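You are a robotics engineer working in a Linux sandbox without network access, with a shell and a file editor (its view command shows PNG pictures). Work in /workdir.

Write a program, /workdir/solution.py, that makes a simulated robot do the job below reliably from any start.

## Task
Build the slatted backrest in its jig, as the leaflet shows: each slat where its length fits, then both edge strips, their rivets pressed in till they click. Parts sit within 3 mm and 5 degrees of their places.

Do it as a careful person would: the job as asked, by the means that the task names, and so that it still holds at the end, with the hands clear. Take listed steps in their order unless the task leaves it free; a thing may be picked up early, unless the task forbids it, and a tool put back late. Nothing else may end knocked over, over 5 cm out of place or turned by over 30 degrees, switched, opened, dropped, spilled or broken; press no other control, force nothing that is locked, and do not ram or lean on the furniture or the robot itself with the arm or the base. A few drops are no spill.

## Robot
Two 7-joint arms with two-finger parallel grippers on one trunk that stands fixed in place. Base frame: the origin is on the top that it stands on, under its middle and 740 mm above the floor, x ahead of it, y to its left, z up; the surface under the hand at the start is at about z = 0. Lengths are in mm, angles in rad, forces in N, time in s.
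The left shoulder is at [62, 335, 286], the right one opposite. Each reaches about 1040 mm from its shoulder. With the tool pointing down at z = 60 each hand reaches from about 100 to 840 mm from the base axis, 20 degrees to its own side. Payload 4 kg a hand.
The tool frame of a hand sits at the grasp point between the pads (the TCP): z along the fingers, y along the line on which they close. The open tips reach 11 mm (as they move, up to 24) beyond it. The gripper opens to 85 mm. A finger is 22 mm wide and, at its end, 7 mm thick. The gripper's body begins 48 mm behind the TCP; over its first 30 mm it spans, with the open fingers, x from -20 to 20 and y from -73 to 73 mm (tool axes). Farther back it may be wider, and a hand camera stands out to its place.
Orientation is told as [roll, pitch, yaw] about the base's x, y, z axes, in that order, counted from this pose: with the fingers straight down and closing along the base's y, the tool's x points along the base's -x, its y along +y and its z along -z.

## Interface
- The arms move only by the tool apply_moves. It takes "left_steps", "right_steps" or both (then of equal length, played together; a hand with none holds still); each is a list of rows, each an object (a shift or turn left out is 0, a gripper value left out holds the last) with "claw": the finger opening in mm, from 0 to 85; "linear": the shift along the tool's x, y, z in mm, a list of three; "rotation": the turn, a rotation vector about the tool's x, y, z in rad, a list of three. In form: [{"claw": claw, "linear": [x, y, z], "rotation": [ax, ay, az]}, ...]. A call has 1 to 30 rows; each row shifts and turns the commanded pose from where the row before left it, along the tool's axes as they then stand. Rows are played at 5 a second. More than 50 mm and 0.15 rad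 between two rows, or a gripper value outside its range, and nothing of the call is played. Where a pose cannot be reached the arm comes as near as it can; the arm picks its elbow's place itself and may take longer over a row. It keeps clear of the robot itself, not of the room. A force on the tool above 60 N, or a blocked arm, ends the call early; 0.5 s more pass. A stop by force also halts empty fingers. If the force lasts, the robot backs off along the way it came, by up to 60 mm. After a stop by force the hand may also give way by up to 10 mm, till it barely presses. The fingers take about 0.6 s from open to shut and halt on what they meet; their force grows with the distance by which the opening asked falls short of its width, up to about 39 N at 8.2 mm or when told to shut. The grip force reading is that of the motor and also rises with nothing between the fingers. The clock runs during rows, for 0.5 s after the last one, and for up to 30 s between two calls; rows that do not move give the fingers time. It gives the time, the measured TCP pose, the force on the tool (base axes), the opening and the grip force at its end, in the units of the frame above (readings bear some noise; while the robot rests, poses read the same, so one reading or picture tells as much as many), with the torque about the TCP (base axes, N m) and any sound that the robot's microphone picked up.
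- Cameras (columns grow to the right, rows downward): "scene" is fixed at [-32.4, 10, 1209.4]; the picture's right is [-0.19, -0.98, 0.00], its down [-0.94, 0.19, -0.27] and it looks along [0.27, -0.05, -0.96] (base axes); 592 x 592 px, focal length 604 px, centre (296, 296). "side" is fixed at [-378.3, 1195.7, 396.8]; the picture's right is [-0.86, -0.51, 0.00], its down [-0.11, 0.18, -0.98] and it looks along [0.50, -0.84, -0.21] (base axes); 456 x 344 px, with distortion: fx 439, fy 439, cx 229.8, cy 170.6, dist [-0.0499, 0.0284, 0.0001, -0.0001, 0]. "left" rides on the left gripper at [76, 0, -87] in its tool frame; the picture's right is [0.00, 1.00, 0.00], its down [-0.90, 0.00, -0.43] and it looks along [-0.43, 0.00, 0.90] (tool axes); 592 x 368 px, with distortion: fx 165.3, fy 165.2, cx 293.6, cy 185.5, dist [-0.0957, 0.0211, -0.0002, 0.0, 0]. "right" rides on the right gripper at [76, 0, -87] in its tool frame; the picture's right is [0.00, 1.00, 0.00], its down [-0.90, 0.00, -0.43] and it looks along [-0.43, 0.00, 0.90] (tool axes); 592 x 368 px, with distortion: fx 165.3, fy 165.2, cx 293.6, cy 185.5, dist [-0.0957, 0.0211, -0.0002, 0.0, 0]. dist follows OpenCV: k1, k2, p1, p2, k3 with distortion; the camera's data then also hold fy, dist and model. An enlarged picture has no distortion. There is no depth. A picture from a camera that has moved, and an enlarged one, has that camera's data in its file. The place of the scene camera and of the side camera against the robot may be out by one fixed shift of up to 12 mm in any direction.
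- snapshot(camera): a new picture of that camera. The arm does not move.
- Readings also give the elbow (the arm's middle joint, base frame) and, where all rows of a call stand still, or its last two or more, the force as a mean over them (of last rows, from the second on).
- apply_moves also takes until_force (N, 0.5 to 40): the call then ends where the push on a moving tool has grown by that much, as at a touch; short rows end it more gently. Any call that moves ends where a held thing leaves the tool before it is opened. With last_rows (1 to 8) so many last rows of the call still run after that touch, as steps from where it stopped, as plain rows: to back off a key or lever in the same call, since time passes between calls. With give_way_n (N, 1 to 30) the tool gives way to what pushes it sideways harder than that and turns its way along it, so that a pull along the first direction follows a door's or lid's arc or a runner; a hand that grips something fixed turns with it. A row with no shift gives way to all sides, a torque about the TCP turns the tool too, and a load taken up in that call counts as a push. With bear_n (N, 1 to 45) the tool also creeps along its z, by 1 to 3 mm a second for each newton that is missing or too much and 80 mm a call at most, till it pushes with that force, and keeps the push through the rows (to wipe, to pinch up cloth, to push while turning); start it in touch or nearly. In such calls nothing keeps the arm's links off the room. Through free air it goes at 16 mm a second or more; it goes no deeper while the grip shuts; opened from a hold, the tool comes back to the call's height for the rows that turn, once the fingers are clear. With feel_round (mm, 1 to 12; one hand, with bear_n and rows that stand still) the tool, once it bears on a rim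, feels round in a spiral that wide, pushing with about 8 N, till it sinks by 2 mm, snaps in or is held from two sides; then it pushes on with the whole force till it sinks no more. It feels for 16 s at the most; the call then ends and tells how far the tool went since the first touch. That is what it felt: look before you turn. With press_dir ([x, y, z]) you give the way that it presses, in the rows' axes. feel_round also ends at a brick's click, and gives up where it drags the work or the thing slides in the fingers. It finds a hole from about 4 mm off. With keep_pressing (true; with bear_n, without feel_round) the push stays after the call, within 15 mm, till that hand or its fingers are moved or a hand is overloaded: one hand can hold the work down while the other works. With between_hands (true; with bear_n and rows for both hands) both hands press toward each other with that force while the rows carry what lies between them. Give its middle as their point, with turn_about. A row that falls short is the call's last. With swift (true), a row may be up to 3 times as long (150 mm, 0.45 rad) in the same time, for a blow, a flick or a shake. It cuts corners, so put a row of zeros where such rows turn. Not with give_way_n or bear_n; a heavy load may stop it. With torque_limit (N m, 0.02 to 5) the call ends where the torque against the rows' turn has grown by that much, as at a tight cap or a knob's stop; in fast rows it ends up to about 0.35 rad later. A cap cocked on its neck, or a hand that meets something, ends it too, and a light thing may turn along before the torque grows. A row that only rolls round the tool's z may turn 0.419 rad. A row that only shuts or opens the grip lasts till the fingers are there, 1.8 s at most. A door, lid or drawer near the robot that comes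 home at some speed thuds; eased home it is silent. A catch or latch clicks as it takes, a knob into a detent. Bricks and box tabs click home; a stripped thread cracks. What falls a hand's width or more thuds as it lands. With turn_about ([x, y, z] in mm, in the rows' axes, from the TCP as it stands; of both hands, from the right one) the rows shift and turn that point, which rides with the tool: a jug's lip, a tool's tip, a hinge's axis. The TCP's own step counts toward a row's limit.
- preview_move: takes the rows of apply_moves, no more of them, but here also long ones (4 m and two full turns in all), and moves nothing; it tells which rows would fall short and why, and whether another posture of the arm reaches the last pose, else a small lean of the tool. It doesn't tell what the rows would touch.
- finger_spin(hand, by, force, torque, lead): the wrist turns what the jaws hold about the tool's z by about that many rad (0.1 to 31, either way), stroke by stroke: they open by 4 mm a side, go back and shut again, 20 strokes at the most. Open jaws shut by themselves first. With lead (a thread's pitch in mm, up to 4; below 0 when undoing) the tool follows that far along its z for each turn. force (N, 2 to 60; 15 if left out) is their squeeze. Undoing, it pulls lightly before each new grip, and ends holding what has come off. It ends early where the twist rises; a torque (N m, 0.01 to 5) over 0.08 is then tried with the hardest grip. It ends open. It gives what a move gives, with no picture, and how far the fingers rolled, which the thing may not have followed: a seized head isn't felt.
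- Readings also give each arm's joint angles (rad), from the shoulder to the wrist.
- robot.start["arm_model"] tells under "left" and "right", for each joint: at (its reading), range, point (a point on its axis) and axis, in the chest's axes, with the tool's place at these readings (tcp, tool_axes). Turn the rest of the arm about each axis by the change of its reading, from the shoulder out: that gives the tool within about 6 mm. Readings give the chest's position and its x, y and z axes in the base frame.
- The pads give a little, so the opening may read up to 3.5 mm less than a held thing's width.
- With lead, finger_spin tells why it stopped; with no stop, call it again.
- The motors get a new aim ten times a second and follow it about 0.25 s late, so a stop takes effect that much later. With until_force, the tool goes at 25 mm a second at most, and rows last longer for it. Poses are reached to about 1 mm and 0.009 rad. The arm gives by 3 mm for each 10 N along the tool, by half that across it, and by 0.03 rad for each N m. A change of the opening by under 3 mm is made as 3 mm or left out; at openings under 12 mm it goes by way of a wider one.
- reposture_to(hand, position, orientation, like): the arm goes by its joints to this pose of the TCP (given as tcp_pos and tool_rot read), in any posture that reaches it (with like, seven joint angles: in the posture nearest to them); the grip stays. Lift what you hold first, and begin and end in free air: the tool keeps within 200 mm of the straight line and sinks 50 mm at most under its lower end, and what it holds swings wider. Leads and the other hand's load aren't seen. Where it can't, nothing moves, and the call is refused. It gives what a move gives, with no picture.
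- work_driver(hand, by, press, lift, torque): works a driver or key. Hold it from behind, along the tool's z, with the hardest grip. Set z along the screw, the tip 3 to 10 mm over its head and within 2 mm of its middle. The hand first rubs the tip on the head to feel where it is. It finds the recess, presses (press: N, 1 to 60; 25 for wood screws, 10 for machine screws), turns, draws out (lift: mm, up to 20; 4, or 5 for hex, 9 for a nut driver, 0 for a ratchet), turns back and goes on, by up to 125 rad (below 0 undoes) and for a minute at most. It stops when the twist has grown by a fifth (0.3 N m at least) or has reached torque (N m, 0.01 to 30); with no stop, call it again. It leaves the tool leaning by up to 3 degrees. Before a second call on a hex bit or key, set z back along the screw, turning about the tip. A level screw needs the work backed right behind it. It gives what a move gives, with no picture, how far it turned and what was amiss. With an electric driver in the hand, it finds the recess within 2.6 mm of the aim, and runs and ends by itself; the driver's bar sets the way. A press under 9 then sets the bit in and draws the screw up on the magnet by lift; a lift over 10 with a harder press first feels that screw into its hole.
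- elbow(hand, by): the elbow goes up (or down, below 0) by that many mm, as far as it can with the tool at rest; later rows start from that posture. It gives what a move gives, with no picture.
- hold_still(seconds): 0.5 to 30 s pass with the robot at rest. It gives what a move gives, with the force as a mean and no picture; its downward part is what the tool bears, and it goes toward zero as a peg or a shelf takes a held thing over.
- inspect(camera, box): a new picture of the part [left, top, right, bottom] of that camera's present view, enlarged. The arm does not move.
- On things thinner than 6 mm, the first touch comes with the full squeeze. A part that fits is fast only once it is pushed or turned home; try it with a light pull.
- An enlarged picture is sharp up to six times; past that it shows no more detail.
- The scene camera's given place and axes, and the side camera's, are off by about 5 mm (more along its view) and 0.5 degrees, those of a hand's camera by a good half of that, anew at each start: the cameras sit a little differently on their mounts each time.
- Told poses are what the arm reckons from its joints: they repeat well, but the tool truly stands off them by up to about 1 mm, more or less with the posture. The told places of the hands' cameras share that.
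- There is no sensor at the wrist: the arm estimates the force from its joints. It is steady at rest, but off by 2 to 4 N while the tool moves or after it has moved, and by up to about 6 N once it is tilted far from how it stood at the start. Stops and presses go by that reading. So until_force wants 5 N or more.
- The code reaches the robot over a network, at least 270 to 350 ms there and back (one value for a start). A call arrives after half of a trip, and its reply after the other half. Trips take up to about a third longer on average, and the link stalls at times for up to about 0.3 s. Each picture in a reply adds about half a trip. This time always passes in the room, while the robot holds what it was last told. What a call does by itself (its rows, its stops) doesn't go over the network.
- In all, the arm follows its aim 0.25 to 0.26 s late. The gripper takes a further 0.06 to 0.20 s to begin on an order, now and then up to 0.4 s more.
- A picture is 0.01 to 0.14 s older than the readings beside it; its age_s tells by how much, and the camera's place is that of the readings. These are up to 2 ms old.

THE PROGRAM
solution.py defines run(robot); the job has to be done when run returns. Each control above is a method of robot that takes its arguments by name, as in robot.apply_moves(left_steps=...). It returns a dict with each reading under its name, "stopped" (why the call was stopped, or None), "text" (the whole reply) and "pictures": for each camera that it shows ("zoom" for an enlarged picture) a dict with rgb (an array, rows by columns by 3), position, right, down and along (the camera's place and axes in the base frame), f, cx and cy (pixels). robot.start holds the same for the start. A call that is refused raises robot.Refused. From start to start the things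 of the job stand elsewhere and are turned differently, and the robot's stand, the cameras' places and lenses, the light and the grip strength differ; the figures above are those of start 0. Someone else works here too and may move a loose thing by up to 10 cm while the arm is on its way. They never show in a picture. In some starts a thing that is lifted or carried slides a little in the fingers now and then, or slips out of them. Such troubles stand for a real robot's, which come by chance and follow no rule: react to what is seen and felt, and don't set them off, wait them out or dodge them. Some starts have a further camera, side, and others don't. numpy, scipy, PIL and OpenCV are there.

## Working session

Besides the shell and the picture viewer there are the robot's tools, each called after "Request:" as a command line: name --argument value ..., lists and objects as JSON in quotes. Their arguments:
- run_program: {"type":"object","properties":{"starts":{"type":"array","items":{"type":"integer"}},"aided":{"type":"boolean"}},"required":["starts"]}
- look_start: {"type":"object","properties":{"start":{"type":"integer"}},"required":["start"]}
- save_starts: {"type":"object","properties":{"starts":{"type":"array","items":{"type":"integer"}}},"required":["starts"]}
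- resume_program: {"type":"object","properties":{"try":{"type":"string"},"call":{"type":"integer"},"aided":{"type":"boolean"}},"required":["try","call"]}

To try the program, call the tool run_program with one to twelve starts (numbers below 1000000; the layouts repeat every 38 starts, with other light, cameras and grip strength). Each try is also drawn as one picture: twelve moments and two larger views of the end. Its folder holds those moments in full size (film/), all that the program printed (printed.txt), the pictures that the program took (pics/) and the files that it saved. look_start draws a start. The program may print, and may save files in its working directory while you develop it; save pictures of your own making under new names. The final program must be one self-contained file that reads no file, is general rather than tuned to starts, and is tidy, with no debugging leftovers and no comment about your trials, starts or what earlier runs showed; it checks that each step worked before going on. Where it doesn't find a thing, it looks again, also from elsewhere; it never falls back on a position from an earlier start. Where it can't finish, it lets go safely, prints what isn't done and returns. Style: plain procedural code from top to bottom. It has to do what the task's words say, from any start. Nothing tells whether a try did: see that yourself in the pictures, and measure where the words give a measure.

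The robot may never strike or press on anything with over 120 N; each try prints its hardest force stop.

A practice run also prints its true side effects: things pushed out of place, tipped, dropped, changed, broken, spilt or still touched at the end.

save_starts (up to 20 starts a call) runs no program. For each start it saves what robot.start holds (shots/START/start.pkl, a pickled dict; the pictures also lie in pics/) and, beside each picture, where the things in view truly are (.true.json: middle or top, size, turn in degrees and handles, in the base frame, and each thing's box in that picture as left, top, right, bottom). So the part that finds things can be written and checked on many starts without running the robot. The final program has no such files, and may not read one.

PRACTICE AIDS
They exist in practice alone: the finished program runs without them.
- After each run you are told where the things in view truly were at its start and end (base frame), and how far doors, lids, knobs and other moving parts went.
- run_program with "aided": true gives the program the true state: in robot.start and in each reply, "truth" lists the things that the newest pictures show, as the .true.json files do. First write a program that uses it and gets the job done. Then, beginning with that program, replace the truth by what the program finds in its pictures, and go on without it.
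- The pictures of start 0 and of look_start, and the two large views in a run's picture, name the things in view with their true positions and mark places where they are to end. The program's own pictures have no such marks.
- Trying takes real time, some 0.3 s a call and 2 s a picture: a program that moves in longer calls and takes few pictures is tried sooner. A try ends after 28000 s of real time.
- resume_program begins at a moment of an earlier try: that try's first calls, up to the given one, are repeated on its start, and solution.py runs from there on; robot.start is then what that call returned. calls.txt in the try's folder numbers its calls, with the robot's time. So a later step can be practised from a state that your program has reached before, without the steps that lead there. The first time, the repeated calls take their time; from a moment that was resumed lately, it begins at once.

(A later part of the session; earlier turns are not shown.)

```bash
cd /workdir; cat src/d_find.py
```

```text
# ---------------------------------------------------------------------------------- looking round

def cheapest(options, judge):
    """The option with the least sum of its own cost and the judge's; the judge's None rules it out."""
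    best, least = None, np.inf
    for option in sorted(options, key=lambda option: option.cost):
        if option.cost >= least:
            break
        extra = judge(option, least - option.cost)
        if extra is not None and option.cost + extra < least:
            best = option
            best.total = least = option.cost + extra
    return best


def look(points, height, hands=HANDS, wish=lambda tool, eye: 0.0, showing=None):
    """Take a camera above some points and photograph them, or others. wish gives each pose a further cost."""
    points = np.atleast_2d(points)
    centre = points.mean(0)
    slants = [np.zeros(3)] + [size * towards(k * np.pi / 4) for size in (0.22, 0.45, 0.7) for k in range(8)]
    options = []
    for heading, lean in itertools.product(np.arange(16) * np.pi / 8, (0, 0.3, -0.3, 0.6, -0.6)):
        upright = tool_pose((0, 0, 0), heading, lean)
        for slant in slants:
            eye = centre + height * (UP + slant)
            x, y, z = ((points - eye) @ upright[:3, :3]).T
            if (x > -0.45 * z).all() and (x < 0.3 * z).all() and (abs(y) < 1.2 * z).all():
                tool = moved(upright, eye - upright[:3, :3] @ CAMERA_AT)
                cost = 3 * norm(slant) + 0.5 * abs(lean) + wish(tool, eye)
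                options += [SimpleNamespace(cost=cost, hand=hand, tool=tool) for hand in hands]
    heights = travel_map()

    def judge(option, allowed):
        arm, joints = job.arm[option.hand], posture(option.hand, option.tool)
        if joints is None:
            return None
        cost = strain(joints) + 0.3 * abs(joints - arm.joints).max() + setbacks_at(option.hand, option.tool)
        cloud = moving_cloud(option.hand, arm.opening, None)
        if cost < allowed and headroom(apply(option.tool, cloud), heights) > 3:
            return None if hover_over(option.hand, option.tool, cloud, heights) is None else cost
        return None

    for _ in range(3):
        view = cheapest(options, judge)
        if view is None:
            break
        try:
            travel(view.hand, view.tool)
            return photograph(view.hand, points if showing is None else showing)
        except Setback:
            job.setbacks.append(view)
    raise Setback("no camera gets a view there")


def setbacks_at(hand, tool):
    """A cost for poses like those at which something went wrong before."""
    return sum(2.5 for old in job.setbacks if old.hand == hand and norm(old.tool[:3, 3] - tool[:3, 3]) < 30
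               and norm(old.tool[:3, :3] - tool[:3, :3]) < 0.5)


def look_twice(points, height, showing=None):
    """Two pictures of some points from directions that differ enough to tell heights."""
    first = look(points, height, job.calibrated, showing=showing)
    before = first.told[:3, 3]
    second = look(points, height, [first.hand], lambda tool, eye: 30 * max(0, 0.42 - norm(eye - before) / height), showing)
    return [first, second]


def from_above(picture, image, z):
    """An image laid on a 4 mm grid of the map, as if all that it shows lay at the height z."""
    xs, ys = np.meshgrid(*(start + np.arange(0, size, 4) for start, size in zip(MAP_ORIGIN, MAP_SIZE)))
    return sample((image * picture.open).astype(np.float32), project(picture, np.dstack([xs, ys, np.full(xs.shape, z)])))


def map_room(pictures):
    """Mark as obstacles all places where neither table nor a known part has been seen."""
    for picture in pictures:
        seen = (from_above(picture, picture.colours["table"], 0) > 0.6).astype(np.uint8)
        job.table |= cv2.morphologyEx(seen, cv2.MORPH_OPEN, disc(2))
    job.table |= (part_heights(10)[::4, ::4] > 0).astype(np.uint8)
    labels, _ = ndimage.label(cv2.morphologyEx(job.table, cv2.MORPH_CLOSE, disc(4)))
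    sizes = np.bincount(labels.ravel())
    free = (labels > 0) & (sizes[labels] > 0.15 * sizes[1:].max())
    inside = [np.argwhere(free)[:, ::-1]] + [(place[:2] + ring(150, 16)[:, :2] - MAP_ORIGIN) / 4 for place in job.stands]
    inside = np.vstack(inside)
    inside = fill(np.zeros_like(job.table), np.vstack([inside, inside * [0, 1]])) > 0
    # Obstacles may lean back a little from their foot, as a leaflet on its stand does.
    depth = np.cumsum(~free, 1)
    depth -= np.maximum.accumulate(depth * free, 1)
    room = np.where(inside, np.where(free, TABLE, np.minimum(20 + 16 * depth, TALL)), WALL).astype(np.float32)
    for place, radius in POSTS:
        fill(room, (ring(radius, 16)[:, :2] + place - MAP_ORIGIN) / 4, TALL)
    job.room, job.room_for_links = (cv2.resize(cv2.dilate(room, disc(margin / 4)), MAP_SIZE, interpolation=cv2.INTER_NEAREST)
                                    for margin in (8, LINK_RADIUS + 4))


def scan_table(x, height):
    """Pictures of the table in bands across the robot's reach, taken from about the line at x."""
    ys = MAP_ORIGIN[1] + np.flatnonzero((job.room[:, 400:900] < 0).any(1))
    low, high = np.clip((-900, 700) if job.frame is None else job.frame[1, 3] + np.array([-520, 440]),
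                        ys.min() + 110, ys.max() - 110)
    pictures = []
    for y in np.linspace(low, high, 2 + int((high - low) / 195)):
        try:
            pictures.append(look([[x - 350, y, 0], [x + 350, y, 0]], height, [HANDS[int(y > 0)]]))
        except Setback:
            continue
        map_room(pictures[-1:])
    return pictures


# ------------------------------------------------------------------------ the frame and the cameras

def find_frame(pictures):
    """Search the pictures for the grey trapezoid with the jig's wood inside it."""
    seen = np.maximum(sum(from_above(picture, 1, FRAME_HEIGHT) for picture in pictures), 1)
    grey = sum(from_above(p, p.colours["dark"] + p.colours["slat"], FRAME_HEIGHT) for p in pictures) / seen
    wood = sum(from_above(p, p.colours["wood"], FRAME_HEIGHT) for p in pictures) / seen
    matches = []
    for heading in np.radians(np.arange(0, 360, 3)):
        outer, inner, middle = (fill(np.zeros((121, 121), np.float32),
                                     60 + apply(pose(heading=heading), frame_outline(inset, 0))[:, :2] / 4)
                                for inset in (2, 24, 45))
        score = cv2.filter2D(grey, -1, (outer - inner) / (outer - inner).sum()) + cv2.filter2D(wood, -1, middle / middle.sum())
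        _, best, _, place = cv2.minMaxLoc(score)
        matches.append((best, heading, place))
    score, heading, place = max(matches)
    guess = pose([*(MAP_ORIGIN + 4 * np.array(place)), FRAME_HEIGHT], heading)
    nearest = min(pictures, key=lambda picture: norm(picture.told[:3, 3] - guess[:3, 3]))
    return locate([nearest], FRAME, guess, (6, 6, 3, 1e-3, 1e-3, 0.03), 10).pose if score > 1.4 else None


def calibrate(hand):
    """Measure how a hand's camera sits on its mount, from its pads and three views of the frame."""
    set_fingers(hand, 30)
    points = apply(job.frame, ring(25, 4))
    azimuth = heading_of(job.frame[:3, 3] - SHOULDER[hand])
    pictures = []
    for spin in sorted((-1.9, 0, 1.9), key=lambda spin: spin * np.sign(job.arm[hand].joints[6]), reverse=True):
        pictures.append(look(points, 250, [hand], lambda tool, eye: 2 * abs(wrap(heading_of(tool[:3, 0]) - azimuth + spin)),
                             apply(job.frame, frame_outline(0, 0))))
    close_up = photograph(hand, apply(job.arm[hand].tool, pad_shape(30).edges[:, :3]), 15)
    job.mount[hand], job.frame = fit_mount(pictures, close_up)
    job.calibrated.append(hand)


def fit_mount(pictures, close_up):
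    """The camera's true pose against its told one, and the frame's pose. Each view may be a little off."""
    level = pose([*job.frame[:2, 3], FRAME_HEIGHT + TABLE / 2], heading_of(job.frame[:3, 0]))

    def frame_at(changes):
        return level @ pose(changes[6:9], changes[9])

    def view(k):
        return lambda changes: (inv(moved(pictures[k].told, changes[10 + 3 * k:13 + 3 * k]) @ nudge(changes))
                                @ frame_at(changes))

    sights = [(picture, FRAME, picture.open, view(k)) for k, picture in enumerate(pictures)]
    spread = [5, 5, 9] + [0.007] * 3 + [8, 8, 0.3, 0.02] + [0.3] * 9 + [0.04]
    changes, _, hits = fit_outlines(sights, spread, (16, 14, 12, 10, 8, 6, 4, 3, 2, 1.5, 1, 0.6))
    if hits.mean() < 0.55:
        raise Setback("the frame's outline does not fit the pictures")
    sights.append((close_up, pad_shape(close_up.opening), np.ones_like(close_up.open),
                   lambda changes: inv(close_up.told @ nudge(changes)) @ close_up.tool @ np.diag([1, 1 + changes[-1], 1, 1])))
    changes, _, _ = fit_outlines(sights, spread, (2.5, 2, 1.5, 1, 0.6, 0.6), changes)
    return nudge(changes), frame_at(changes)


def sight_frame(pictures, hidden_by):
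    """Measure the frame anew, as it has some play. Shadows look much like its lips, so several places are tried."""
    fits = []
    for shift in sorted(1.3 * box(range(-3, 4), range(-3, 4), [0]), key=norm)[:37]:
        fits.append(locate(pictures, FRAME, moved(job.frame, shift), (1, 1, 0.5, 0.002, 0.002, 0.004), 1.2, hidden_by))
        if fits[-1].share > 0.88:
            break
    fit = max(fits, key=lambda fit: fit.share)
    if fit.share < 0.6:
        return job.frame
    job.frame = pose([*fit.pose[:2, 3], job.frame[2, 3]], heading_of(fit.pose[:3, 0]))
    for seat in job.placed:
        seat.pose = job.frame @ seat.local
    return fit.pose


# --------------------------------------------------------------------------------- the loose parts

def patches(picture, mask, z, thinnest):
    """The whole patches of a mask that are thick enough, each as points at the height z."""
    scale = picture.f / (picture.told[2, 3] - z)
    labels, _ = ndimage.label(cv2.morphologyEx(mask, cv2.MORPH_OPEN, disc(max(1, thinnest / 2 * scale))))
    cut = set(labels[cv2.erode(picture.open, disc(2)) == 0])
    found = []
    for label in set(np.flatnonzero(np.bincount(labels.ravel()) > 35 * scale ** 2)) - cut - {0}:
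        points = ground_points(picture, np.argwhere(labels == label)[:, ::-1], z)
        centre, sides, angle = cv2.minAreaRect(points[:, :2].astype(np.float32))
        if job.room[cells(np.array(centre))] < WALL:
            found.append(SimpleNamespace(points=points, centre=np.r_[centre, z], length=max(sides), width=min(sides),
                                         heading=np.radians(angle + 90 * (sides[1] > sides[0]))))
    return found


def bands(points):
    """The straight bands of a bar's size among points, one to a square millimetre."""
    found, left = [], np.ones(len(points), bool)
    flanks = np.r_[np.ones(5), np.zeros(25), np.ones(5)]
    while left.sum() > 700 and len(found) < 5:
        matches = []
        for heading in np.radians(np.arange(0, 180, 1.5)):
            across = np.round(points @ towards(heading + np.pi / 2)).astype(int)
            lines = across - across.min() + 20
            fresh, whole = (np.bincount(some, minlength=lines.max() + 21) for some in (lines[left], lines))
            score = np.convolve(fresh, np.ones(19), "same") - np.convolve(whole, flanks, "same")
            matches.append((score.max(), heading, score.argmax() + across.min() - 20))
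        score, heading, offset = max(matches)
        aside = abs(points @ towards(heading + np.pi / 2) - offset)
        along = np.sort(points[aside < 6] @ towards(heading))
        along = max(np.split(along, np.flatnonzero(np.diff(along) > 70) + 1), key=len)
        if score < 500 or not len(along):
            break
        left &= aside > 13
        centre = offset * towards(heading + np.pi / 2) + (along[0] + along[-1]) / 2 * towards(heading) + points[0, 2] * UP
        found.append(SimpleNamespace(centre=centre, heading=heading, length=np.ptp(along)))
    return [band for band in found if 140 < band.length < 340]


def bar_patches(picture, shape, z):
    """Where bars like a shape may lie: patches of the right size, and bands where bars lie across others."""
    mask = (picture.colours[shape.colour] > 0.5) & uncovered(picture, same_colour(shape, job.placed))
    found, rest = [], [np.zeros((0, 3))]
    for patch in patches(picture, mask, z, 2):
        if 190 < patch.length < 340 and 6 < patch.width < 50:
            found.append(patch)
        if not (215 < patch.length < 300 and patch.width < 36):
            rest.append(patch.points[job.room[cells(patch.points)] < 0])
    scale = picture.f / (picture.told[2, 3] - z)
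    spots = np.vstack(rest)[:, None] + box(*[(np.arange(1 + int(1 / scale)) - int(1 / scale) / 2)] * 2, [0])
    return found + bands(np.unique(np.round(spots.reshape(-1, 3)), axis=0))


def resting(shape, where, heights):
    """A shape's pose raised or lowered till it stands on the map."""
    return moved(where, (TABLE / -2 - headroom(apply(where, shape.points), heights)) * UP)


def on_table(shape, where):
    return moved(where, (0.3 - apply(where, shape.points)[:, 2].min()) * UP)


def bar_guesses(patch, shape, heights):
    """The ways a bar may rest under a patch: upright first, then on either side or upside down."""
    guesses = []
    for roll in (0, np.pi / 2, -np.pi / 2, np.pi) if shape.colour == "slat" else (0, np.pi / 2):
        for pitches in (np.arange(0, 0.3, 0.01), np.arange(0, -0.3, -0.01)):
            tilted = [pose(patch.centre, patch.heading, pitch, roll) @ pose((0, 0, -shape.height / 2)) for pitch in pitches]
            lowest = min((resting(shape, where, heights) for where in tilted), key=lambda where: where[2, 3])
            if not guesses or abs(lowest - guesses[-1]).max() > 1e-6:
                guesses.append(lowest)
    return guesses


def slat_of_length(length):
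    return SLATS[np.argmin(abs(SLAT_LENGTHS - length))]


def is_sure(fit):
    return fit.share > 0.72 and fit.ends > 0.6


def fit_bar(pictures, shape, guesses, others):
    """The best fit of a bar among the guesses; for a slat this also settles which one it is."""
    fits, others = [], same_colour(shape, others)
    for guess in guesses:
        give = 0.05 if shape.colour == "slat" else 1e-6
        fit = locate(pictures, shape, guess, (6, 4, 4, 0.05, 0.05, 0.05, give), 10, others)
        if shape.colour == "slat":
            length = shape.length * fit.stretch
            fit = locate(pictures, slat_of_length(length), fit.pose, (1, 1, 1, 0.02, 0.01, 0.01), 1.5, others)
        fits.append(fit)
        if is_sure(fit):
            break
    fit = max(fits, key=lambda fit: fit.share + 0.3 * fit.ends)
    heading, pitch, roll = Rotation.from_matrix(fit.pose[:3, :3]).as_euler("ZYX")
    if abs(pitch) < 0.03 and abs(np.sin(2 * roll)) < 0.25 and apply(fit.pose, fit.shape.points)[:, 2].min() < 5:
        fit.pose = on_table(fit.shape, pose(fit.pose[:3, 3], heading, 0, round(2 * roll / np.pi) * np.pi / 2))
    return fit


def nearest_pictures(pictures, point):
    """The two pictures that show a point most nearly from above."""
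    showing = [p for p in pictures if sample(p.open, project(p, point)[None, None], False)[0, 0]]
    showing = [picture for picture in showing if picture.hand in job.calibrated] or showing
    return sorted(showing, key=lambda picture: norm(picture.told[:2, 3] - point[:2]))[:2]


def lies_at(thing, centre, heading):
    """Whether a part lies about at a place and, if it is a bar, along a heading."""
    own = heading_of(thing.pose[:3, 0])
    along, aside, _ = abs((centre - middle_of(thing)) @ pose(heading=own)[:3, :3])
    return along < 8 + 0.3 * thing.shape.length and aside < 13 and (thing.shape is RIVET or abs(np.sin(heading - own)) < 0.1)


def is_among(thing, things):
    return any(lies_at(other, middle_of(thing), heading_of(thing.pose[:3, 0])) for other in same_colour(thing.shape, things))


def heights_with(things):
    """The heights of the jig, the parts in their seats and the bars among some things."""
    known, job.loose = job.loose, [thing for thing in things if thing.shape is not RIVET]
    heights, job.loose = part_heights(0), known
    return heights


def nearest_first(pictures, find):
    """What is found in each of the pictures, in the order of the distance from its camera."""
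    seen = [(norm(picture.told[:2, 3] - patch.centre[:2]), patch) for picture in pictures for patch in find(picture)]
    return [patch for _, patch in sorted(seen, key=lambda pair: pair[0])]


def find_parts(pictures):
    """Add the loose parts that the pictures show to the known ones, in place of their older selves."""
    found, older = [], job.loose
    for kind, z in ((SLATS[0], 15), (STRIP, 8)):
        for patch in nearest_first(pictures, lambda picture: bar_patches(picture, kind, z)):
            if not any(lies_at(thing, patch.centre, patch.heading) for thing in same_colour(kind, found) if is_sure(thing)):
                shape = STRIP if kind is STRIP else slat_of_length(patch.length)
                others = [thing for thing in found + older if is_sure(thing) and not lies_at(thing, patch.centre, patch.heading)]
                fit = fit_bar(nearest_pictures(pictures, patch.centre), shape,
                              bar_guesses(patch, shape, heights_with(others)), others + job.placed)
                found += [fit] * int(fit.share > 0.5)
    heights = heights_with(found)
    for patch in nearest_first(pictures, lambda picture: rivet_patches(picture, found + same_colour(RIVET, job.placed))):
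        guess = resting(RIVET, pose(patch.centre - 5 * towards(patch.heading), patch.heading), heights)
        found.append(SimpleNamespace(shape=RIVET, pose=guess, share=0.5 * patch.surround, ends=0.0))
    job.loose = []
    for thing in sorted(found + older, key=lambda thing: not is_sure(thing)):
        twin = thing.shape.colour == "slat" and is_sure(thing) and any(other.shape is thing.shape for other in job.loose)
        if not twin and not is_among(thing, job.loose + job.placed):
            job.loose.append(thing)


def middle_of(thing):
    return apply(thing.pose, (thing.shape.points.min(0) + thing.shape.points.max(0)) / 2)


def rivet_patches(picture, known):
    """Dark patches of a rivet's size that have table, wood or the backrest all round them."""
    scale = picture.f / (picture.told[2, 3] - 8)
    bars = [silhouette(picture, thing.shape.pieces, thing.pose) for thing in job.placed if thing.shape is not RIVET]
    frame = silhouette(picture, [np.vstack(FRAME.rails)] if bars else FRAME.rails, job.frame, 1 + 2 * scale)
    mask = 1 - frame + frame * cv2.erode(np.max([0 * frame] + bars, 0), disc(2 * scale))
    mask &= (picture.colours["dark"] > 0.5) & uncovered(picture, known)
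    found = patches(picture, cv2.morphologyEx(mask, cv2.MORPH_CLOSE, disc(max(1, scale))), 8, 4.8)
    backdrop = np.maximum(picture.colours["table"] + picture.colours["wood"], 0.7 * (frame | (1 - uncovered(picture, known))))
    for patch in found:
        patch.surround = sample(backdrop.astype(np.float32), project(picture, patch.centre + ring(22, 24))[None]).mean()
    return [patch for patch in found if 7 < patch.length < 38 and 5 < patch.width < 27 and patch.surround > 0.55
            and job.room[cells(patch.centre)] < TALL]


def forget(thing):
    job.loose = [other for other in job.loose if other is not thing]


def rivet_guesses(picture, near):
    """The poses at which a rivet's outline runs best along steps from dark to light and from grey to colour."""
    scale = picture.f / norm(picture.told[:3, 3] - near)
    slopes = 0
    for image, level in ((np.log(picture.rgb.mean(2) + 4), 0.06), (-picture.colours["grey"], 0.15)):
        slope = np.dstack(np.gradient(cv2.GaussianBlur(image, (0, 0), 0.7 * scale))[::-1]) * scale
        slopes += (slope / (norm(slope, axis=2, keepdims=True) + level)).astype(np.float32)
    shifts = scale * box(*[np.arange(-13, 13.1, 0.65)] * 2, [0])[:, None, :2]
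    matches = []
    for heading, pitch in [*itertools.product(np.radians(np.arange(0, 360, 7.5)), (0.3, -0.05)), (0, -np.pi / 2)]:
        where = pose(near, heading, pitch) @ pose((-3.5, 0, 0))
        _, places, normals, _ = visible_edges(picture, RIVET, view_of(picture) @ where, picture.open)
        if len(places) > 20:
            scores = (sample(slopes, places + shifts) * normals).sum((1, 2)) / (len(places) + 25)
            shift = ground_points(picture, project(picture, near) + shifts[scores.argmax()], near[2])[0] - near
            matches.append((scores.max(), where[:3, 3] + shift, heading, pitch))
    # One outline cannot tell a shank that slants down from one that slants up.
    matches = sorted(matches, key=lambda match: -match[0])[:3]
    return [pose(at, heading, slant) for _, at, heading, pitch in matches
            for slant in ((0.3, -0.05, -0.35) if pitch > -1 else (pitch, -pitch))]


def fit_rivet(pictures, thing, heights):
    """The pose of a rivet that lies near its known place, on the table or on whatever else is there."""
    eye = inv(view_of(pictures[0]))[:3, 3]
    fits = [locate(pictures, RIVET, thing.pose, (2, 2, 2, 1e-6, 0.15, 0.15), 4)]
    for guess in rivet_guesses(pictures[0], middle_of(thing)):
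        lowest = apply(guess, RIVET.points)[:, 2].min()
        for level in np.unique(np.round(heights[cells(guess[:3, 3] + ring(4, 6))] / 3) * 3):
            ray = guess[:3, 3] - eye
            where = moved(guess, ray * (level - lowest) / ray[2])
            fits.append(locate(pictures, RIVET, where, (2, 2, 2, 1e-6, 0.15, 0.15), 3))
    fit = max(fits, key=lambda fit: fit.share)
    if apply(fit.pose, RIVET.points)[:, 2].min() < 3.5:
        height = on_table(RIVET, fit.pose)[2, 3]
        fit.pose[:3, 3] = ground_points(pictures[0], project(pictures[0], fit.pose[:3, 3]), height)[0]
    return fit


def examine(thing):
    """Measure from close by how a part lies, and which slat it is."""
    forget(thing)
    near, others = middle_of(thing), [other for other in job.loose if is_sure(other)]
    if thing.shape is RIVET:
        fit = fit_rivet(look_twice(near + ring(22, 4), 190), thing, heights_with(others))
        sure = fit.share > 0.7
    else:
        points = apply(thing.pose, thing.shape.points)
        pictures = look_twice(points, 260, (points[::8, None] + ring(25, 4)).reshape(-1, 3))
        patch = SimpleNamespace(centre=near, heading=heading_of(thing.pose[:3, 0]))
        fit = fit_bar(pictures, thing.shape, [thing.pose] + bar_guesses(patch, thing.shape, heights_with(others)),
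                      others + job.placed)
        sure = fit.share > 0.6 and fit.ends > 0.4
        if norm((near - job.frame[:3, 3])[:2]) < 150:
            sight_frame(pictures, job.placed + [fit])
    if not sure:
        job.missed_at = near
        job.blanks += [near] * (thing.shape is RIVET)
        raise Setback("the part does not lie where it was seen")
    job.loose = [other for other in job.loose if not is_among(other, [fit])] + [fit]
    return fit


def survey(x=330, height=427):
    """Scan the whole table and list the loose parts anew."""
    pictures = scan_table(x, height)
    job.loose = []
    find_parts(pictures)
    map_room([])


def search(shape):
    """The loose parts that may be of a shape. If none is known, look where one was missed, then everywhere."""
    def candidates():
        return [thing for thing in job.loose
                if (thing.shape is shape or thing.shape.colour == shape.colour and not is_sure(thing))
                and all(norm(middle_of(thing) - blank) > 15 for blank in job.blanks)]

    if job.missed_at is not None:
        near, job.missed_at = job.missed_at * [1, 1, 0], None
        with contextlib.suppress(Setback):
            find_parts(look_twice(near + ring(30, 4), 400, ring(130 + shape.points[:, 0].max(), 8) + near))
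    for x, height in ((330, 427), (220, 380), (440, 427)):
        if not candidates():
            survey(x, height)
        if not candidates():
            job.blanks = []
    if not candidates():
        raise Setback("the part is nowhere to be seen")
    return candidates()
```

```bash
cd /workdir; cat src/e_grips.py
```

```text
# ---------------------------------------------------------------------------------- choosing grips

def seating_grips(thing):
    """Grips with which a part can go straight into its seat."""
    shape, grips = thing.shape, []
    if shape is RIVET:
        # The head sits at the finger tips, and the shank slants out of them toward the camera.
        axis = thing.pose[:3, 0]
        for slant, offset, spare in itertools.product(np.radians((24, 28, 32, 36, 40)), (0, 2, 4, 6), (11, 7, 4)):
            lean = np.arccos(np.clip(-axis[2], -1, 1)) - slant
            if lean < 1.1:
                tool = tool_pose(thing.pose[:3, 3], heading_of(axis), lean) @ pose((offset, 0, 2.5 - tip_reach(shape.width)))
                cost = 0.3 * ((11 + offset) * np.sin(slant) - 4) + 4 * max(0, lean - 0.95)
                grips.append(SimpleNamespace(cost=cost + 3 / spare, tool=tool, opening=shape.width + spare))
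    elif thing.pose[2, 2] > 0.9:
        # Only the thin finger tips fit between the slats, and beside a strip they come down on the rim.
        for side, lean, offset, less, spare in itertools.product((0, np.pi), (0, 0.15, -0.15, 0.3, -0.3),
                                                                 (12, 25, 0, 40, -15), (0, 1.5), (13, 8, 5)):
            if shape is STRIP:
                top, bite = STRIP_THICK, 5.5 - 11 * abs(lean) - less
            else:
                top = slat_top(shape.length, offset)
                bite = 6.5 - 8 * abs(lean - slat_top(shape.length, offset + 1) + top) - less
            if bite > 3.5:
                tips = thing.pose @ pose(heading=side) @ tool_pose((offset, 0, top - bite), 0, lean)
                cost = abs(offset - 12) / 20 + 5 * abs(lean) + less
                grips.append(SimpleNamespace(cost=cost + 3 / spare, tool=tips @ pose((0, 0, -tip_reach(shape.width))),
                                             opening=shape.width + spare))
    return grips


def shifting_grips(thing):
    """Grips with which a part can at least be lifted and laid down elsewhere."""
    shape, along = thing.shape, heading_of(thing.pose[:3, 0])
    if shape is RIVET:
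        # Best across its head; between the jig and the holder the fingers can only close along the gap.
        turns = np.r_[np.arange(16) * np.pi / 8, np.arange(4) * np.pi / 2 + heading_of(job.frame[:3, 0]) - along]
        lying = abs(thing.pose[2, 0]) < 0.8
        holds = [(lying * (1.5 * abs(np.sin(turn)) + abs(np.sin(2 * turn))), shape.points, turn) for turn in turns]
        offsets = np.arange(-9, 9.1, 1.5)
    else:
        # A slat on its back is taken near an end, so that its arch can be tipped onto the table.
        best = 0.33 * shape.length * (thing.pose[2, 2] < -0.5 and shape is not STRIP)
        holds = [(abs(abs(piece[:, 0].mean()) - best) / 20, piece, turn) for piece in shape.pieces[1::3] for turn in (0, np.pi)]
        offsets = (0, 5, -5)
    grips = []
    for cost, piece, turn in holds:
        points = apply(thing.pose, piece)
        across = points @ towards(along + turn + np.pi / 2)
        contact = (points[across < across.min() + 1.5].mean(0) + points[across > across.max() - 1.5].mean(0)) / 2
        width = np.ptp(across)
        for lean, bite in itertools.product((0, 0.3, -0.3, 0.55, -0.55), (5.5, 3.5, 2, 0.8)):
            tool = tool_pose(contact, along + turn, lean) @ pose((0, 0, bite - tip_reach(width)))
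            grips += [SimpleNamespace(cost=cost + abs(lean) + abs(offset) / 10 + 4 / bite + 3 / spare,
                                      tool=moved(tool, offset * tool[:3, 0]), opening=width + spare)
                      for offset in offsets for spare in (11, 7, 4)]
    return grips


def obstacles(skip=None):
    """Height maps for work close to things, each with the cost of being clear by no more than its margin."""
    return SimpleNamespace(near=[(cost, height_map(margin, skip)) for cost, margin in ((0, 4), (0.6, 2), (1.5, 1))],
                           travel=travel_map())


def pose_cost(hand, tool, opening, load, maps):
    """The cost of lowering a hand into a pose from above, or None if that cannot be done."""
    points = apply(tool, hand_cloud(round(opening), 2))
    if headroom(points, maps.near[-1][1]) <= 1.2 or (joints := posture(hand, tool)) is None:
        return None
    if hover_over(hand, tool, moving_cloud(hand, opening, load), maps.travel) is None:
        return None
    tightness = next(cost for cost, heights in maps.near if headroom(points, heights) > 1.2)
    return tightness + strain(joints) + setbacks_at(hand, tool)


def best_seating(hand, load, seat, maps):
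    """The best tool pose that has a held part over its seat; its goal is the part's pose in the frame."""
    options = []
    for turn in np.arange(24) * np.pi / 12 if seat.shape is RIVET else (0, np.pi):
        goal = pose(seat.local[:3, 3], turn) @ pose(-seat.local[:3, 3]) @ seat.local
        tool = job.frame @ moved(goal, (SHANK if seat.shape is RIVET else 14) * UP) @ inv(load.pose)
        # A rivet's tip shows best against the length of the strip.
        cost = 0.4 * (1 + np.sign(goal[0, 3]) * -np.cos(heading_of(job.frame[:3, :3].T @ tool[:3, 0]))) * (seat.shape is RIVET)
        options.append(SimpleNamespace(cost=cost, hand=hand, tool=tool, goal=goal))
    return cheapest(options, lambda option, allowed: pose_cost(hand, option.tool, load.shape.width, load, maps))


def best_grip(thing, grips, maps, seat=None):
    """The best of some grips for either hand, or None. With a seat, the hand must get there as well."""
    def judge(grip, allowed):
        cost = pose_cost(grip.hand, grip.tool, grip.opening, None, maps)
        if cost is None or seat is None or cost >= allowed:
            return cost
        seating = best_seating(grip.hand, SimpleNamespace(shape=thing.shape, pose=inv(grip.tool) @ thing.pose), seat, maps)
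        return None if seating is None else cost + seating.total

    return cheapest([SimpleNamespace(hand=hand, **vars(grip)) for grip in grips for hand in job.calibrated], judge)


# ----------------------------------------------------------------------------- taking and putting

def look_again(hand, thing):
    """Measure a part once more from right above it; gives the level move that it needs against its known pose."""
    if thing.shape is RIVET:
        picture = photograph(hand, thing.pose[:3, 3] + ring(25, 4))
        fit = locate([picture], RIVET, thing.pose, (1.5, 1.5, 1.5, 1e-6, 0.05, 0.05), 3)
        # One picture hardly tells the distance, but the rivet's height is known.
        fit.pose[:3, 3] = ground_points(picture, project(picture, fit.pose[:3, 3]), thing.pose[2, 3])[0]
    else:
        pictures = [photograph(hand, bar_end(thing.shape, thing.pose, side)) for side in (-1, 1)]
        fit = locate(pictures, thing.shape, thing.pose, (2, 2, 0.7, 0.02, 0.005, 0.01), 4,
                     same_colour(thing.shape, job.placed + job.loose))
    if fit.share < 0.55 or (thing.shape is not RIVET and fit.ends < 0.3):
        raise Setback("the part does not lie where it was seen")
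    turn = Rotation.from_matrix(fit.pose[:3, :3] @ thing.pose[:3, :3].T).as_rotvec()[2]
    return pose(fit.pose[:3, 3], turn) @ pose(-thing.pose[:3, 3])


def bar_end(shape, where, side):
    return apply(where, box(side * (shape.length / 2 + np.array([-35, 20])), (-24, 24), [0]))


def take(thing, grip):
    """Grip a part and lift it."""
    hand, arm = grip.hand, job.arm[grip.hand]
    job.attempt = grip
    lift_clear(hand)
    set_fingers(hand, grip.opening)
    travel(hand, hover_over(hand, grip.tool, moving_cloud(hand, grip.opening, None), travel_map()))
    job.missed_at = middle_of(thing)
    forget(thing)
    tool = look_again(hand, thing) @ grip.tool
    steer(hand, moved(tool, (arm.tool[2, 3] - tool[2, 3]) * UP))
    if lower(hand, arm.tool[2, 3] - tool[2, 3]):
        if arm.tool[2, 3] > tool[2, 3] + 2.5:
            raise Setback("the fingers came down on something")
        rise(hand, 2)  # The tips reach further as the fingers close.
    note(job.robot.apply_moves(**{hand + "_steps": [{"claw": 0.0}]}))
    if arm.opening < 3.5 or arm.squeeze < 10:
        raise Setback("the fingers found nothing")
    arm.load = SimpleNamespace(shape=thing.shape, pose=inv(grip.tool) @ thing.pose, width=arm.opening)
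    job.missed_at = None
    lift_clear(hand)


def release(hand, spare):
    """Open the fingers just enough; gives the part that they held, which counts as a loose one again."""
    arm = job.arm[hand]
    part = SimpleNamespace(shape=arm.load.shape, pose=arm.tool @ arm.load.pose, share=1.0, ends=0.0)
    arm.load = None
    job.loose.append(part)
    note(job.robot.apply_moves(**{hand + "_steps": [{"claw": float(arm.opening + spare)}, {}]}))
    return part


def attitudes(hand):
    """The best ways to hold the hand while it lays its part on the table, with the TCP over the origin."""
    arm, options = job.arm[hand], []
    cloud = hand_cloud(round(arm.opening + 5), 2)
    rolls = [0] if arm.load.shape is RIVET else np.arange(-1.3, 1.31, 0.1)
    for lean, roll in itertools.product(np.arange(-0.6, 1.01, 0.05), rolls):
        tool = tool_pose((0, 0, 0), 0, lean, roll)
        part = tool @ arm.load.pose
        heights = apply(part, arm.load.shape.points)[:, 2]
        height = 0.6 - min(apply(tool, cloud)[:, 2].min(), heights.min() + 1)
        if arm.load.shape is RIVET:
            askew = 2 * abs(np.arcsin(np.clip(-part[2, 0], -1, 1)) - 0.15)
        else:
            askew = 3 * np.arccos(np.clip(abs(part[2, 2]) if arm.load.shape is STRIP else part[2, 2], -1, 1))
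        cost = askew + 0.1 * (heights.mean() + height) + 0.2 * (heights.min() + height) + 0.3 * abs(lean)
        options.append(SimpleNamespace(cost=cost, tool=moved(tool, height * UP), part=moved(part, height * UP)))
    return sorted(options, key=lambda option: option.cost)[:3]


def set_down(hand):
    """Lay the part in the hand on a free spot, as well as can be for taking it again."""
    arm, maps = job.arm[hand], obstacles()
    spacious = np.maximum(part_heights(20), job.room_for_links)
    shape, ways, options = arm.load.shape, attitudes(hand), []
    for way, heading in itertools.product(ways, np.arange(12) * np.pi / 6):
        for spot in box(np.arange(130, 620, 35), SHOULDER[hand][1] + np.arange(-525, 526, 35), [0]):
            cost = way.cost + norm(spot[:2] - job.frame[:2, 3]) / 150 + norm(spot[:2] - arm.tool[:2, 3]) / 600
            if spacious[cells(spot)] <= TABLE:
                options.append(SimpleNamespace(cost=cost, hand=hand, way=way, spot=spot, heading=heading))

    def judge(option, allowed):
        place = pose(option.spot, option.heading)
        option.tool, part = place @ option.way.tool, place @ option.way.part
        if spacious[cells(apply(part, shape.points))].max() > TABLE:
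            return None
        cost = pose_cost(hand, option.tool, arm.opening + 5, arm.load, maps)
        for error in (-0.4, 0.4) if shape is RIVET else (0,):
            if cost is not None and cost < allowed:
                lying = SimpleNamespace(shape=shape, pose=pose([*part[:2, 3], HEAD_RADIUS * (shape is RIVET)],
                                                               heading_of(part[:3, 0]) + error))
                grip = best_grip(lying, [g for g in seating_grips(lying) if g.opening > shape.width + 10 and g.cost < 2.4], maps)
                cost += 4 if grip is None else grip.total - grip.cost
        return cost

    job.attempt = spot = cheapest(options, judge)
    if spot is None:
        raise Setback("there is no free spot on the table")
    travel(hand, hover_over(hand, spot.tool, moving_cloud(hand, arm.opening, arm.load), maps.travel))
    lower(hand, arm.tool[2, 3] - spot.tool[2, 3])
    part = release(hand, 5)
    rolled = abs(arm.aim[2, 1]) > 0.6
    if rolled:
        job.missed_at = middle_of(part)
    slide(hand, moved(arm.aim, -30 * unit(arm.aim[:3, 2] * [1, 1, 0.1 if rolled else 1])), 4)
    lift_clear(hand)
```

```bash
cd /workdir; cat src/f_seats.py src/z_run.py
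```

```text
# -------------------------------------------------------------------------------- slats and strips

def list_seats():
    """The seats of the slats, the strips and the rivets, each with its part's pose in the frame."""
    def seat(name, shape, local):
        return SimpleNamespace(name=name, shape=shape, local=local, pose=job.frame @ local, clicked=False)

    slats = [seat(f"slat {k + 1}", SLATS[k], pose((POCKET_PITCH * (3 - k), 0, -POCKET_DEPTH), np.pi / 2)) for k in range(7)]
    strips = [seat(f"strip {k + 1}", STRIP, pose((first + second) / 2, heading_of(first - second)))
              for k, (first, second) in enumerate((HOLES[:2], HOLES[2:]))]
    rivets = [seat(f"rivet {k + 1}", RIVET, pose(hole + (STRIP_THICK + HEAD_THICK / 2) * UP, 0, np.pi / 2))
              for k, hole in enumerate(HOLES)]
    return slats, strips, rivets


def sight_bar(hand, shape, guess, goal):
    """Measure a bar and the frame in close pictures of the bar's ends and of those of its goal."""
    pictures = [photograph(hand, np.vstack([bar_end(shape, where, side) for where in (guess, job.frame @ goal)]))
                for side in (-1, 1)]
    roll = 0.02 if job.arm[hand].load is None else 0.002  # A part may slide between the pads, but not roll.
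    bar = locate(pictures, shape, guess, (2, 1, 1.5, roll, 0.02, 0.01), 3)
    if not is_sure(bar):
        wide = photograph(hand, apply(guess, shape.points))
        rough = locate([wide], shape, guess, (8, 2, 4, roll, 0.1, 0.02), 14)
        bar = max(bar, locate(pictures, shape, rough.pose, (2, 1, 1.5, roll, 0.02, 0.01), 3),
                  key=lambda fit: fit.share + 0.3 * fit.ends)
    if bar.share < 0.5:
        raise Setback("the part is not seen where it should be")
    return bar.pose, sight_frame(pictures, job.placed + [bar])


def misfit(shape, where, goal):
    """How far a bar's ends lie from those of its goal, at the most: sideways or along, and above them."""
    ends = box((-shape.length / 2, shape.length / 2), [0], [0])
    errors = apply(where, ends) - apply(goal, ends[::int(np.sign(where[:3, 0] @ goal[:3, 0]) or 1)])
    return abs(errors[:, :2]).max(), errors[:, 2].max()


def is_seated(seat, where):
    """Whether a part with some pose in the frame lies in a seat; a rivet may still stand proud."""
    if seat.shape is RIVET:
        offset = (where - seat.local)[:3, 3]
        return norm(offset[:2]) < 4 and offset[2] < 11 and where[2, 0] < -0.93
    aside, above = misfit(seat.shape, where, seat.local)
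    return where[2, 2] > 0.99 and above < 2.5 and aside < (1.4 if seat.shape is STRIP else 2.2)


def line_up(hand, goal):
    """Steer the bar in the hand straight above its goal; gives how far off it was, and its height above it."""
    arm = job.arm[hand]
    bar, frame = sight_bar(hand, arm.load.shape, arm.tool @ arm.load.pose, goal)
    arm.load.pose, height = inv(arm.tool) @ bar, (inv(frame) @ bar - goal)[2, 3]
    steer(hand, frame @ moved(goal, height * UP) @ inv(arm.load.pose))
    return misfit(arm.load.shape, inv(frame) @ bar, goal)[0], height


def lay_bar(hand, seat, goal):
    """Lower the bar in the hand into its seat, let go of it and check how it lies."""
    arm, shape = job.arm[hand], seat.shape
    _, height = line_up(hand, goal)
    lower(hand, height - (FRAME_RIM if shape is STRIP else POCKET_DEPTH) - 3)
    for shift in [(0, 0, 0), (0, 0, 0), *ring(0.9, 4)]:
        for _ in range(3):
            aside, height = line_up(hand, moved(goal, shift))
            if aside < 1.2:
                break
        above = arm.aim
        touch(hand, height + 5)
        bar, frame = sight_bar(hand, shape, arm.tool @ arm.load.pose, goal)
        arm.load.pose = inv(arm.tool) @ bar
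        if is_seated(seat, inv(frame) @ bar):
            break
        slide(hand, moved(above, max(0, arm.aim[2, 3] + 4 - above[2, 3]) * UP))
    else:
        job.missed_at = seat.pose[:3, 3]
        raise Setback("the part does not go into its seat")
    part = release(hand, 4 if shape is STRIP else 2.5)
    rise(hand, 15, 5)
    part.pose, frame = sight_bar(hand, shape, part.pose, goal)
    if not is_seated(seat, inv(frame) @ part.pose):
        raise Setback("the part does not lie in its seat")
    forget(part)


# ------------------------------------------------------------------------------------------ rivets

def sight_rivet(hand, seat):
    """Measure the rivet in the hand and its hole in one picture; gives the picture and the hole's middle."""
    arm = job.arm[hand]
    strip = min((thing for thing in job.placed if thing.shape is STRIP),
                key=lambda thing: norm(thing.pose[:3, 3] - seat.pose[:3, 3]))
    hole = apply(strip.pose, [np.sign(apply(inv(strip.pose), seat.pose[:3, 3])[0]) * STRIP_HOLE, 0, STRIP_THICK])
    guess = arm.tool @ arm.load.pose
    picture = photograph(hand, np.vstack([apply(guess, RIVET.points), hole + ring(15, 8)]))
    picture.open |= silhouette(picture, RIVET.pieces[1:], guess, 12)
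    fits = []
    for slant in (0, 0.25, -0.25, 0.5, -0.5):
        slid = arm.tool @ pose(arm.load.pose[:3, 3], 0, slant) @ pose(-arm.load.pose[:3, 3]) @ arm.load.pose
        fits.append(locate([picture], RIVET, slid, (1.5, 1.5, 1.5, 1e-6, 0.1, 0.1), 3))
        if fits[-1].share > 0.75:
            break
    rivet = max(fits, key=lambda fit: fit.share)
    if rivet.share < 0.5:
        raise Setback("the rivet does not sit in the fingers as it should")
    arm.load.pose = inv(arm.tool) @ rivet.pose
    seen = locate([picture], STRIP, strip.pose, (1.5, 1.5, 0.01, 0.002, 0.002, 0.005), 3, [rivet])
    return picture, apply(seen.pose @ inv(strip.pose), hole)


def insert_rivet(hand, seat):
    """Stand the rivet in the hand in its hole. A touch beside the hole shows where its tip truly is."""
    arm, tip = job.arm[hand], np.array([HEAD_THICK / 2 + SHANK, 0, 0])
    for height in (15, 6):
        _, hole = sight_rivet(hand, seat)
        rivet = arm.tool @ arm.load.pose
        beside = 7 * unit(arm.tool[:3, 1] * [1, 1, 0])
        beside *= np.sign(beside @ (job.frame[:3, 3] - hole))
        upright = nudge(np.r_[0, 0, 0, np.cross(rivet[:3, 0], -UP)])
        steer(hand, pose(hole + beside + height * UP) @ upright @ pose(-apply(rivet, tip)) @ arm.tool)
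    if not touch(hand, 12):
        raise Setback("the rivet's tip does not find the strip")
    surface = arm.tool[2, 3]
    for _ in range(4):
        picture, hole = sight_rivet(hand, seat)
        standing = ground_points(picture, project(picture, apply(arm.tool @ arm.load.pose, tip)), hole[2])[0]
        target = moved(arm.tool, hole - standing + 2.5 * UP)
        rise(hand, 2.5)
        steer(hand, target)
        touch(hand, 2.5 + 12)
        if surface - arm.tool[2, 3] > 4.5:
            break
    else:
        raise Setback("the rivet does not go into its hole")
    part = release(hand, 8)
    part.pose = pose(hole + 5.5 * UP, 0, np.pi / 2)
    slide(hand, moved(arm.aim, 10 * UP - 15 * arm.aim[:3, 2]), 6)
    lift_clear(hand)
    if locate([photograph(hand, hole + ring(25, 4))], RIVET, part.pose, (3, 0.7, 0.7, 1e-6, 0.05, 0.05), 4).share < 0.6:
        raise Setback("the rivet does not stand in its hole")
    forget(part)


def press_rivet(seat):
    """Push a rivet that stands in its hole home with the shut finger tips, till it clicks."""
    top = seat.pose[:3, 3] + (HEAD_THICK / 2 + DOME) * UP
    options = [SimpleNamespace(cost=4 * abs(lean), hand=hand, tool=tool_pose(top, heading, lean) @ pose((0, 0, -tip_reach(0))))
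               for hand in job.calibrated for heading in np.arange(16) * np.pi / 8 for lean in (0, 0.18, -0.18, 0.36, -0.36)]
    maps = obstacles(seat)
    job.attempt = push = cheapest(options, lambda option, allowed: pose_cost(option.hand, option.tool, 0, None, maps))
    if push is None:
        raise Setback("no hand reaches the rivet")
    hand, arm = push.hand, job.arm[push.hand]
    lift_clear(hand)
    set_fingers(hand, 0)
    travel(hand, hover_over(hand, push.tool, moving_cloud(hand, 0, None), maps.travel))
    clicks = job.clicks
    lower(hand, arm.tool[2, 3] - push.tool[2, 3] - 12)
    idle = note(job.robot.hold_still(seconds=0.5))[hand + "_contact_force"][2]
    touch(hand, 16)
    for _ in range(16):
        if job.clicks > clicks or arm.force[2] - idle > 49:
            break
        slide(hand, moved(arm.aim, -2.5 * UP), rest=1)
    slide(hand, moved(arm.aim, (arm.tool[2, 3] - arm.aim[2, 3] + 15) * UP), 6)
    if job.clicks == clicks:
        raise Setback("the rivet did not click")
    seat.clicked = True
# ---------------------------------------------------------------------------------------- the job

def begin(robot):
    """Raise both hands, map the table, find the frame, calibrate the cameras and list the parts."""
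    vars(job).update(robot=robot, arm={hand: SimpleNamespace(load=None) for hand in HANDS}, camera={}, table_tone={},
                     mount={hand: np.eye(4) for hand in HANDS}, calibrated=[], frame=None, loose=[], placed=[],
                     attempt=None, setbacks=[], missed_at=None, blanks=[], parking=False, clicks=0,
                     stands=list(SHOULDER.values()), table=np.zeros((MAP_SIZE[1] // 4, MAP_SIZE[0] // 4), np.uint8))
    note(robot.start)
    pictures = []
    for hand in HANDS:
        arm = job.arm[hand]
        arm.aim = arm.tool
        job.camera[hand] = inv(arm.tool) @ told_pose(robot.start["pictures"][hand])
        job.stands.append(arm.tool[:3, 3])
        rise(hand, max(0, 340 - arm.tool[2, 3]), 30)
        pictures.append(photograph(hand))
    map_room(pictures)
    job.frame = find_frame(pictures)
    pictures = []
    for x in (330, 440):
        pictures += scan_table(x, 427)
        job.frame = find_frame(pictures)
        if job.frame is not None:
            break
    else:
        raise Setback("the frame is nowhere to be seen")
    find_parts(pictures)
    map_room([])
    for hand in HANDS[::-1] * 2:
        if hand not in job.calibrated and norm((job.frame[:3, 3] - SHOULDER[hand])[:2]) < 720:
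            with contextlib.suppress(Setback):
                calibrate(hand)
    if not job.calibrated:
        raise Setback("no camera could be calibrated")
    job.loose = []
    find_parts(pictures)
    map_room([])


def fill_seat(seat):
    """Fetch a part for a seat. Put it in, or first lay it down where it can be gripped better."""
    seat.pose = job.frame @ seat.local
    thing = min(search(seat.shape), key=lambda thing: (thing.shape is not seat.shape,
                                                       norm(middle_of(thing) - seat.pose[:3, 3]) - 300 * thing.share))
    on_frame = norm((middle_of(thing) - job.frame[:3, 3])[:2]) < 150
    if not is_sure(thing) or (thing.shape is not RIVET and (thing.pose[2, 2] < 0.99 or on_frame)):
        thing = examine(thing)
    if thing.shape is not seat.shape:
        raise Setback("it is another slat")
    if is_seated(seat, inv(job.frame) @ thing.pose):
        forget(thing)
        job.placed.append(seat)
        return
    maps = obstacles(thing)
    grip = best_grip(thing, seating_grips(thing), maps, seat)
    if grip is None or grip.total > 6:
        grip = best_grip(thing, shifting_grips(thing), maps)
        if grip is None:
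            thing.ends = 0.0
            job.blanks.append(middle_of(thing))
            raise Setback("no hand gets a grip on the part")
        take(thing, grip)
        set_down(grip.hand)
        return
    take(thing, grip)
    hand, load = grip.hand, job.arm[grip.hand].load
    job.attempt = seating = best_seating(hand, load, seat, maps)
    travel(hand, hover_over(hand, seating.tool, moving_cloud(hand, load.shape.width, load), maps.travel))
    if seat.shape is RIVET:
        insert_rivet(hand, seat)
    else:
        lay_bar(hand, seat, seating.goal)
    seat.pose = job.frame @ seat.local
    job.placed.append(seat)


def review(seats):
    """Look over bars that were put in their seats; those that are seen there no longer count as missing."""
    pictures = look_twice(apply(job.frame, ring(60, 4)), 300, apply(job.frame, frame_outline(-10, 0)))
    frame = sight_frame(pictures, job.placed)
    for seat in seats:
        fit = locate(pictures, seat.shape, frame @ seat.local, (2, 2, 2, 0.02, 0.01, 0.01), 3)
        aside, above = misfit(seat.shape, inv(frame) @ fit.pose, seat.local)
        if fit.share < 0.5 or aside > 2.5 or above > 4:
            job.placed = [other for other in job.placed if other is not seat]
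            job.missed_at = seat.pose[:3, 3]


def recover():
    """After a setback: remember the pose that failed, lay down what is held and lift the hands."""
    for hand in HANDS * 3:
        if job.attempt is not None:
            job.setbacks.append(job.attempt)
            job.attempt = None
        with contextlib.suppress(Setback):
            lift_clear(hand)
            if job.arm[hand].load is not None:
                set_down(hand)


def work_through(seats, is_done, step):
    """Repeat a step on the first seat that is not done, with a limited number of tries for each."""
    for seat in seats:
        trouble = "the part could not be gripped well"
        for _ in range(18):
            if is_done(seat):
                break
            job.attempt = None
            try:
                step(seat)
            except Setback as setback:
                trouble = setback
                recover()
        if not is_done(seat):
            raise Setback(f"{seat.name}: {trouble}")


def is_filled(seat):
    return any(thing is seat for thing in job.placed)


def lay_all(seats):
    """Put bars in their seats, and go on only once they are all seen to lie there."""
    for _ in range(3):
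        work_through(seats, is_filled, fill_seat)
        with contextlib.suppress(Setback):
            review(seats)
        if all(map(is_filled, seats)):
            return
    raise Setback("the parts do not stay in their seats")


def stand_clear(hand):
    """Lay down on the spot what the hand may still hold, and raise it well above the work."""
    arm = job.arm[hand]
    with contextlib.suppress(Setback):
        if arm.load is not None:
            lower(hand, arm.tool[2, 3])
            release(hand, 8)
    lift_clear(hand)
    if arm.tool[2, 3] < 200:
        rise(hand, 80)


def run(robot):
    slats = strips = rivets = []
    try:
        begin(robot)
        slats, strips, rivets = list_seats()
        lay_all(slats)
        lay_all(strips)
        work_through(rivets, is_filled, fill_seat)
        work_through(rivets, lambda seat: seat.clicked, press_rivet)
        print("The backrest is built.")
    except (Setback, robot.Refused) as setback:
        undone = [seat.name for seat in slats + strips if not is_filled(seat)] + [seat.name for seat in rivets if not seat.clicked]
        print(f"The backrest is not finished ({setback}). Not done: {', '.join(undone) or 'all of it'}.")
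    for hand in HANDS:
        stand_clear(hand)
```

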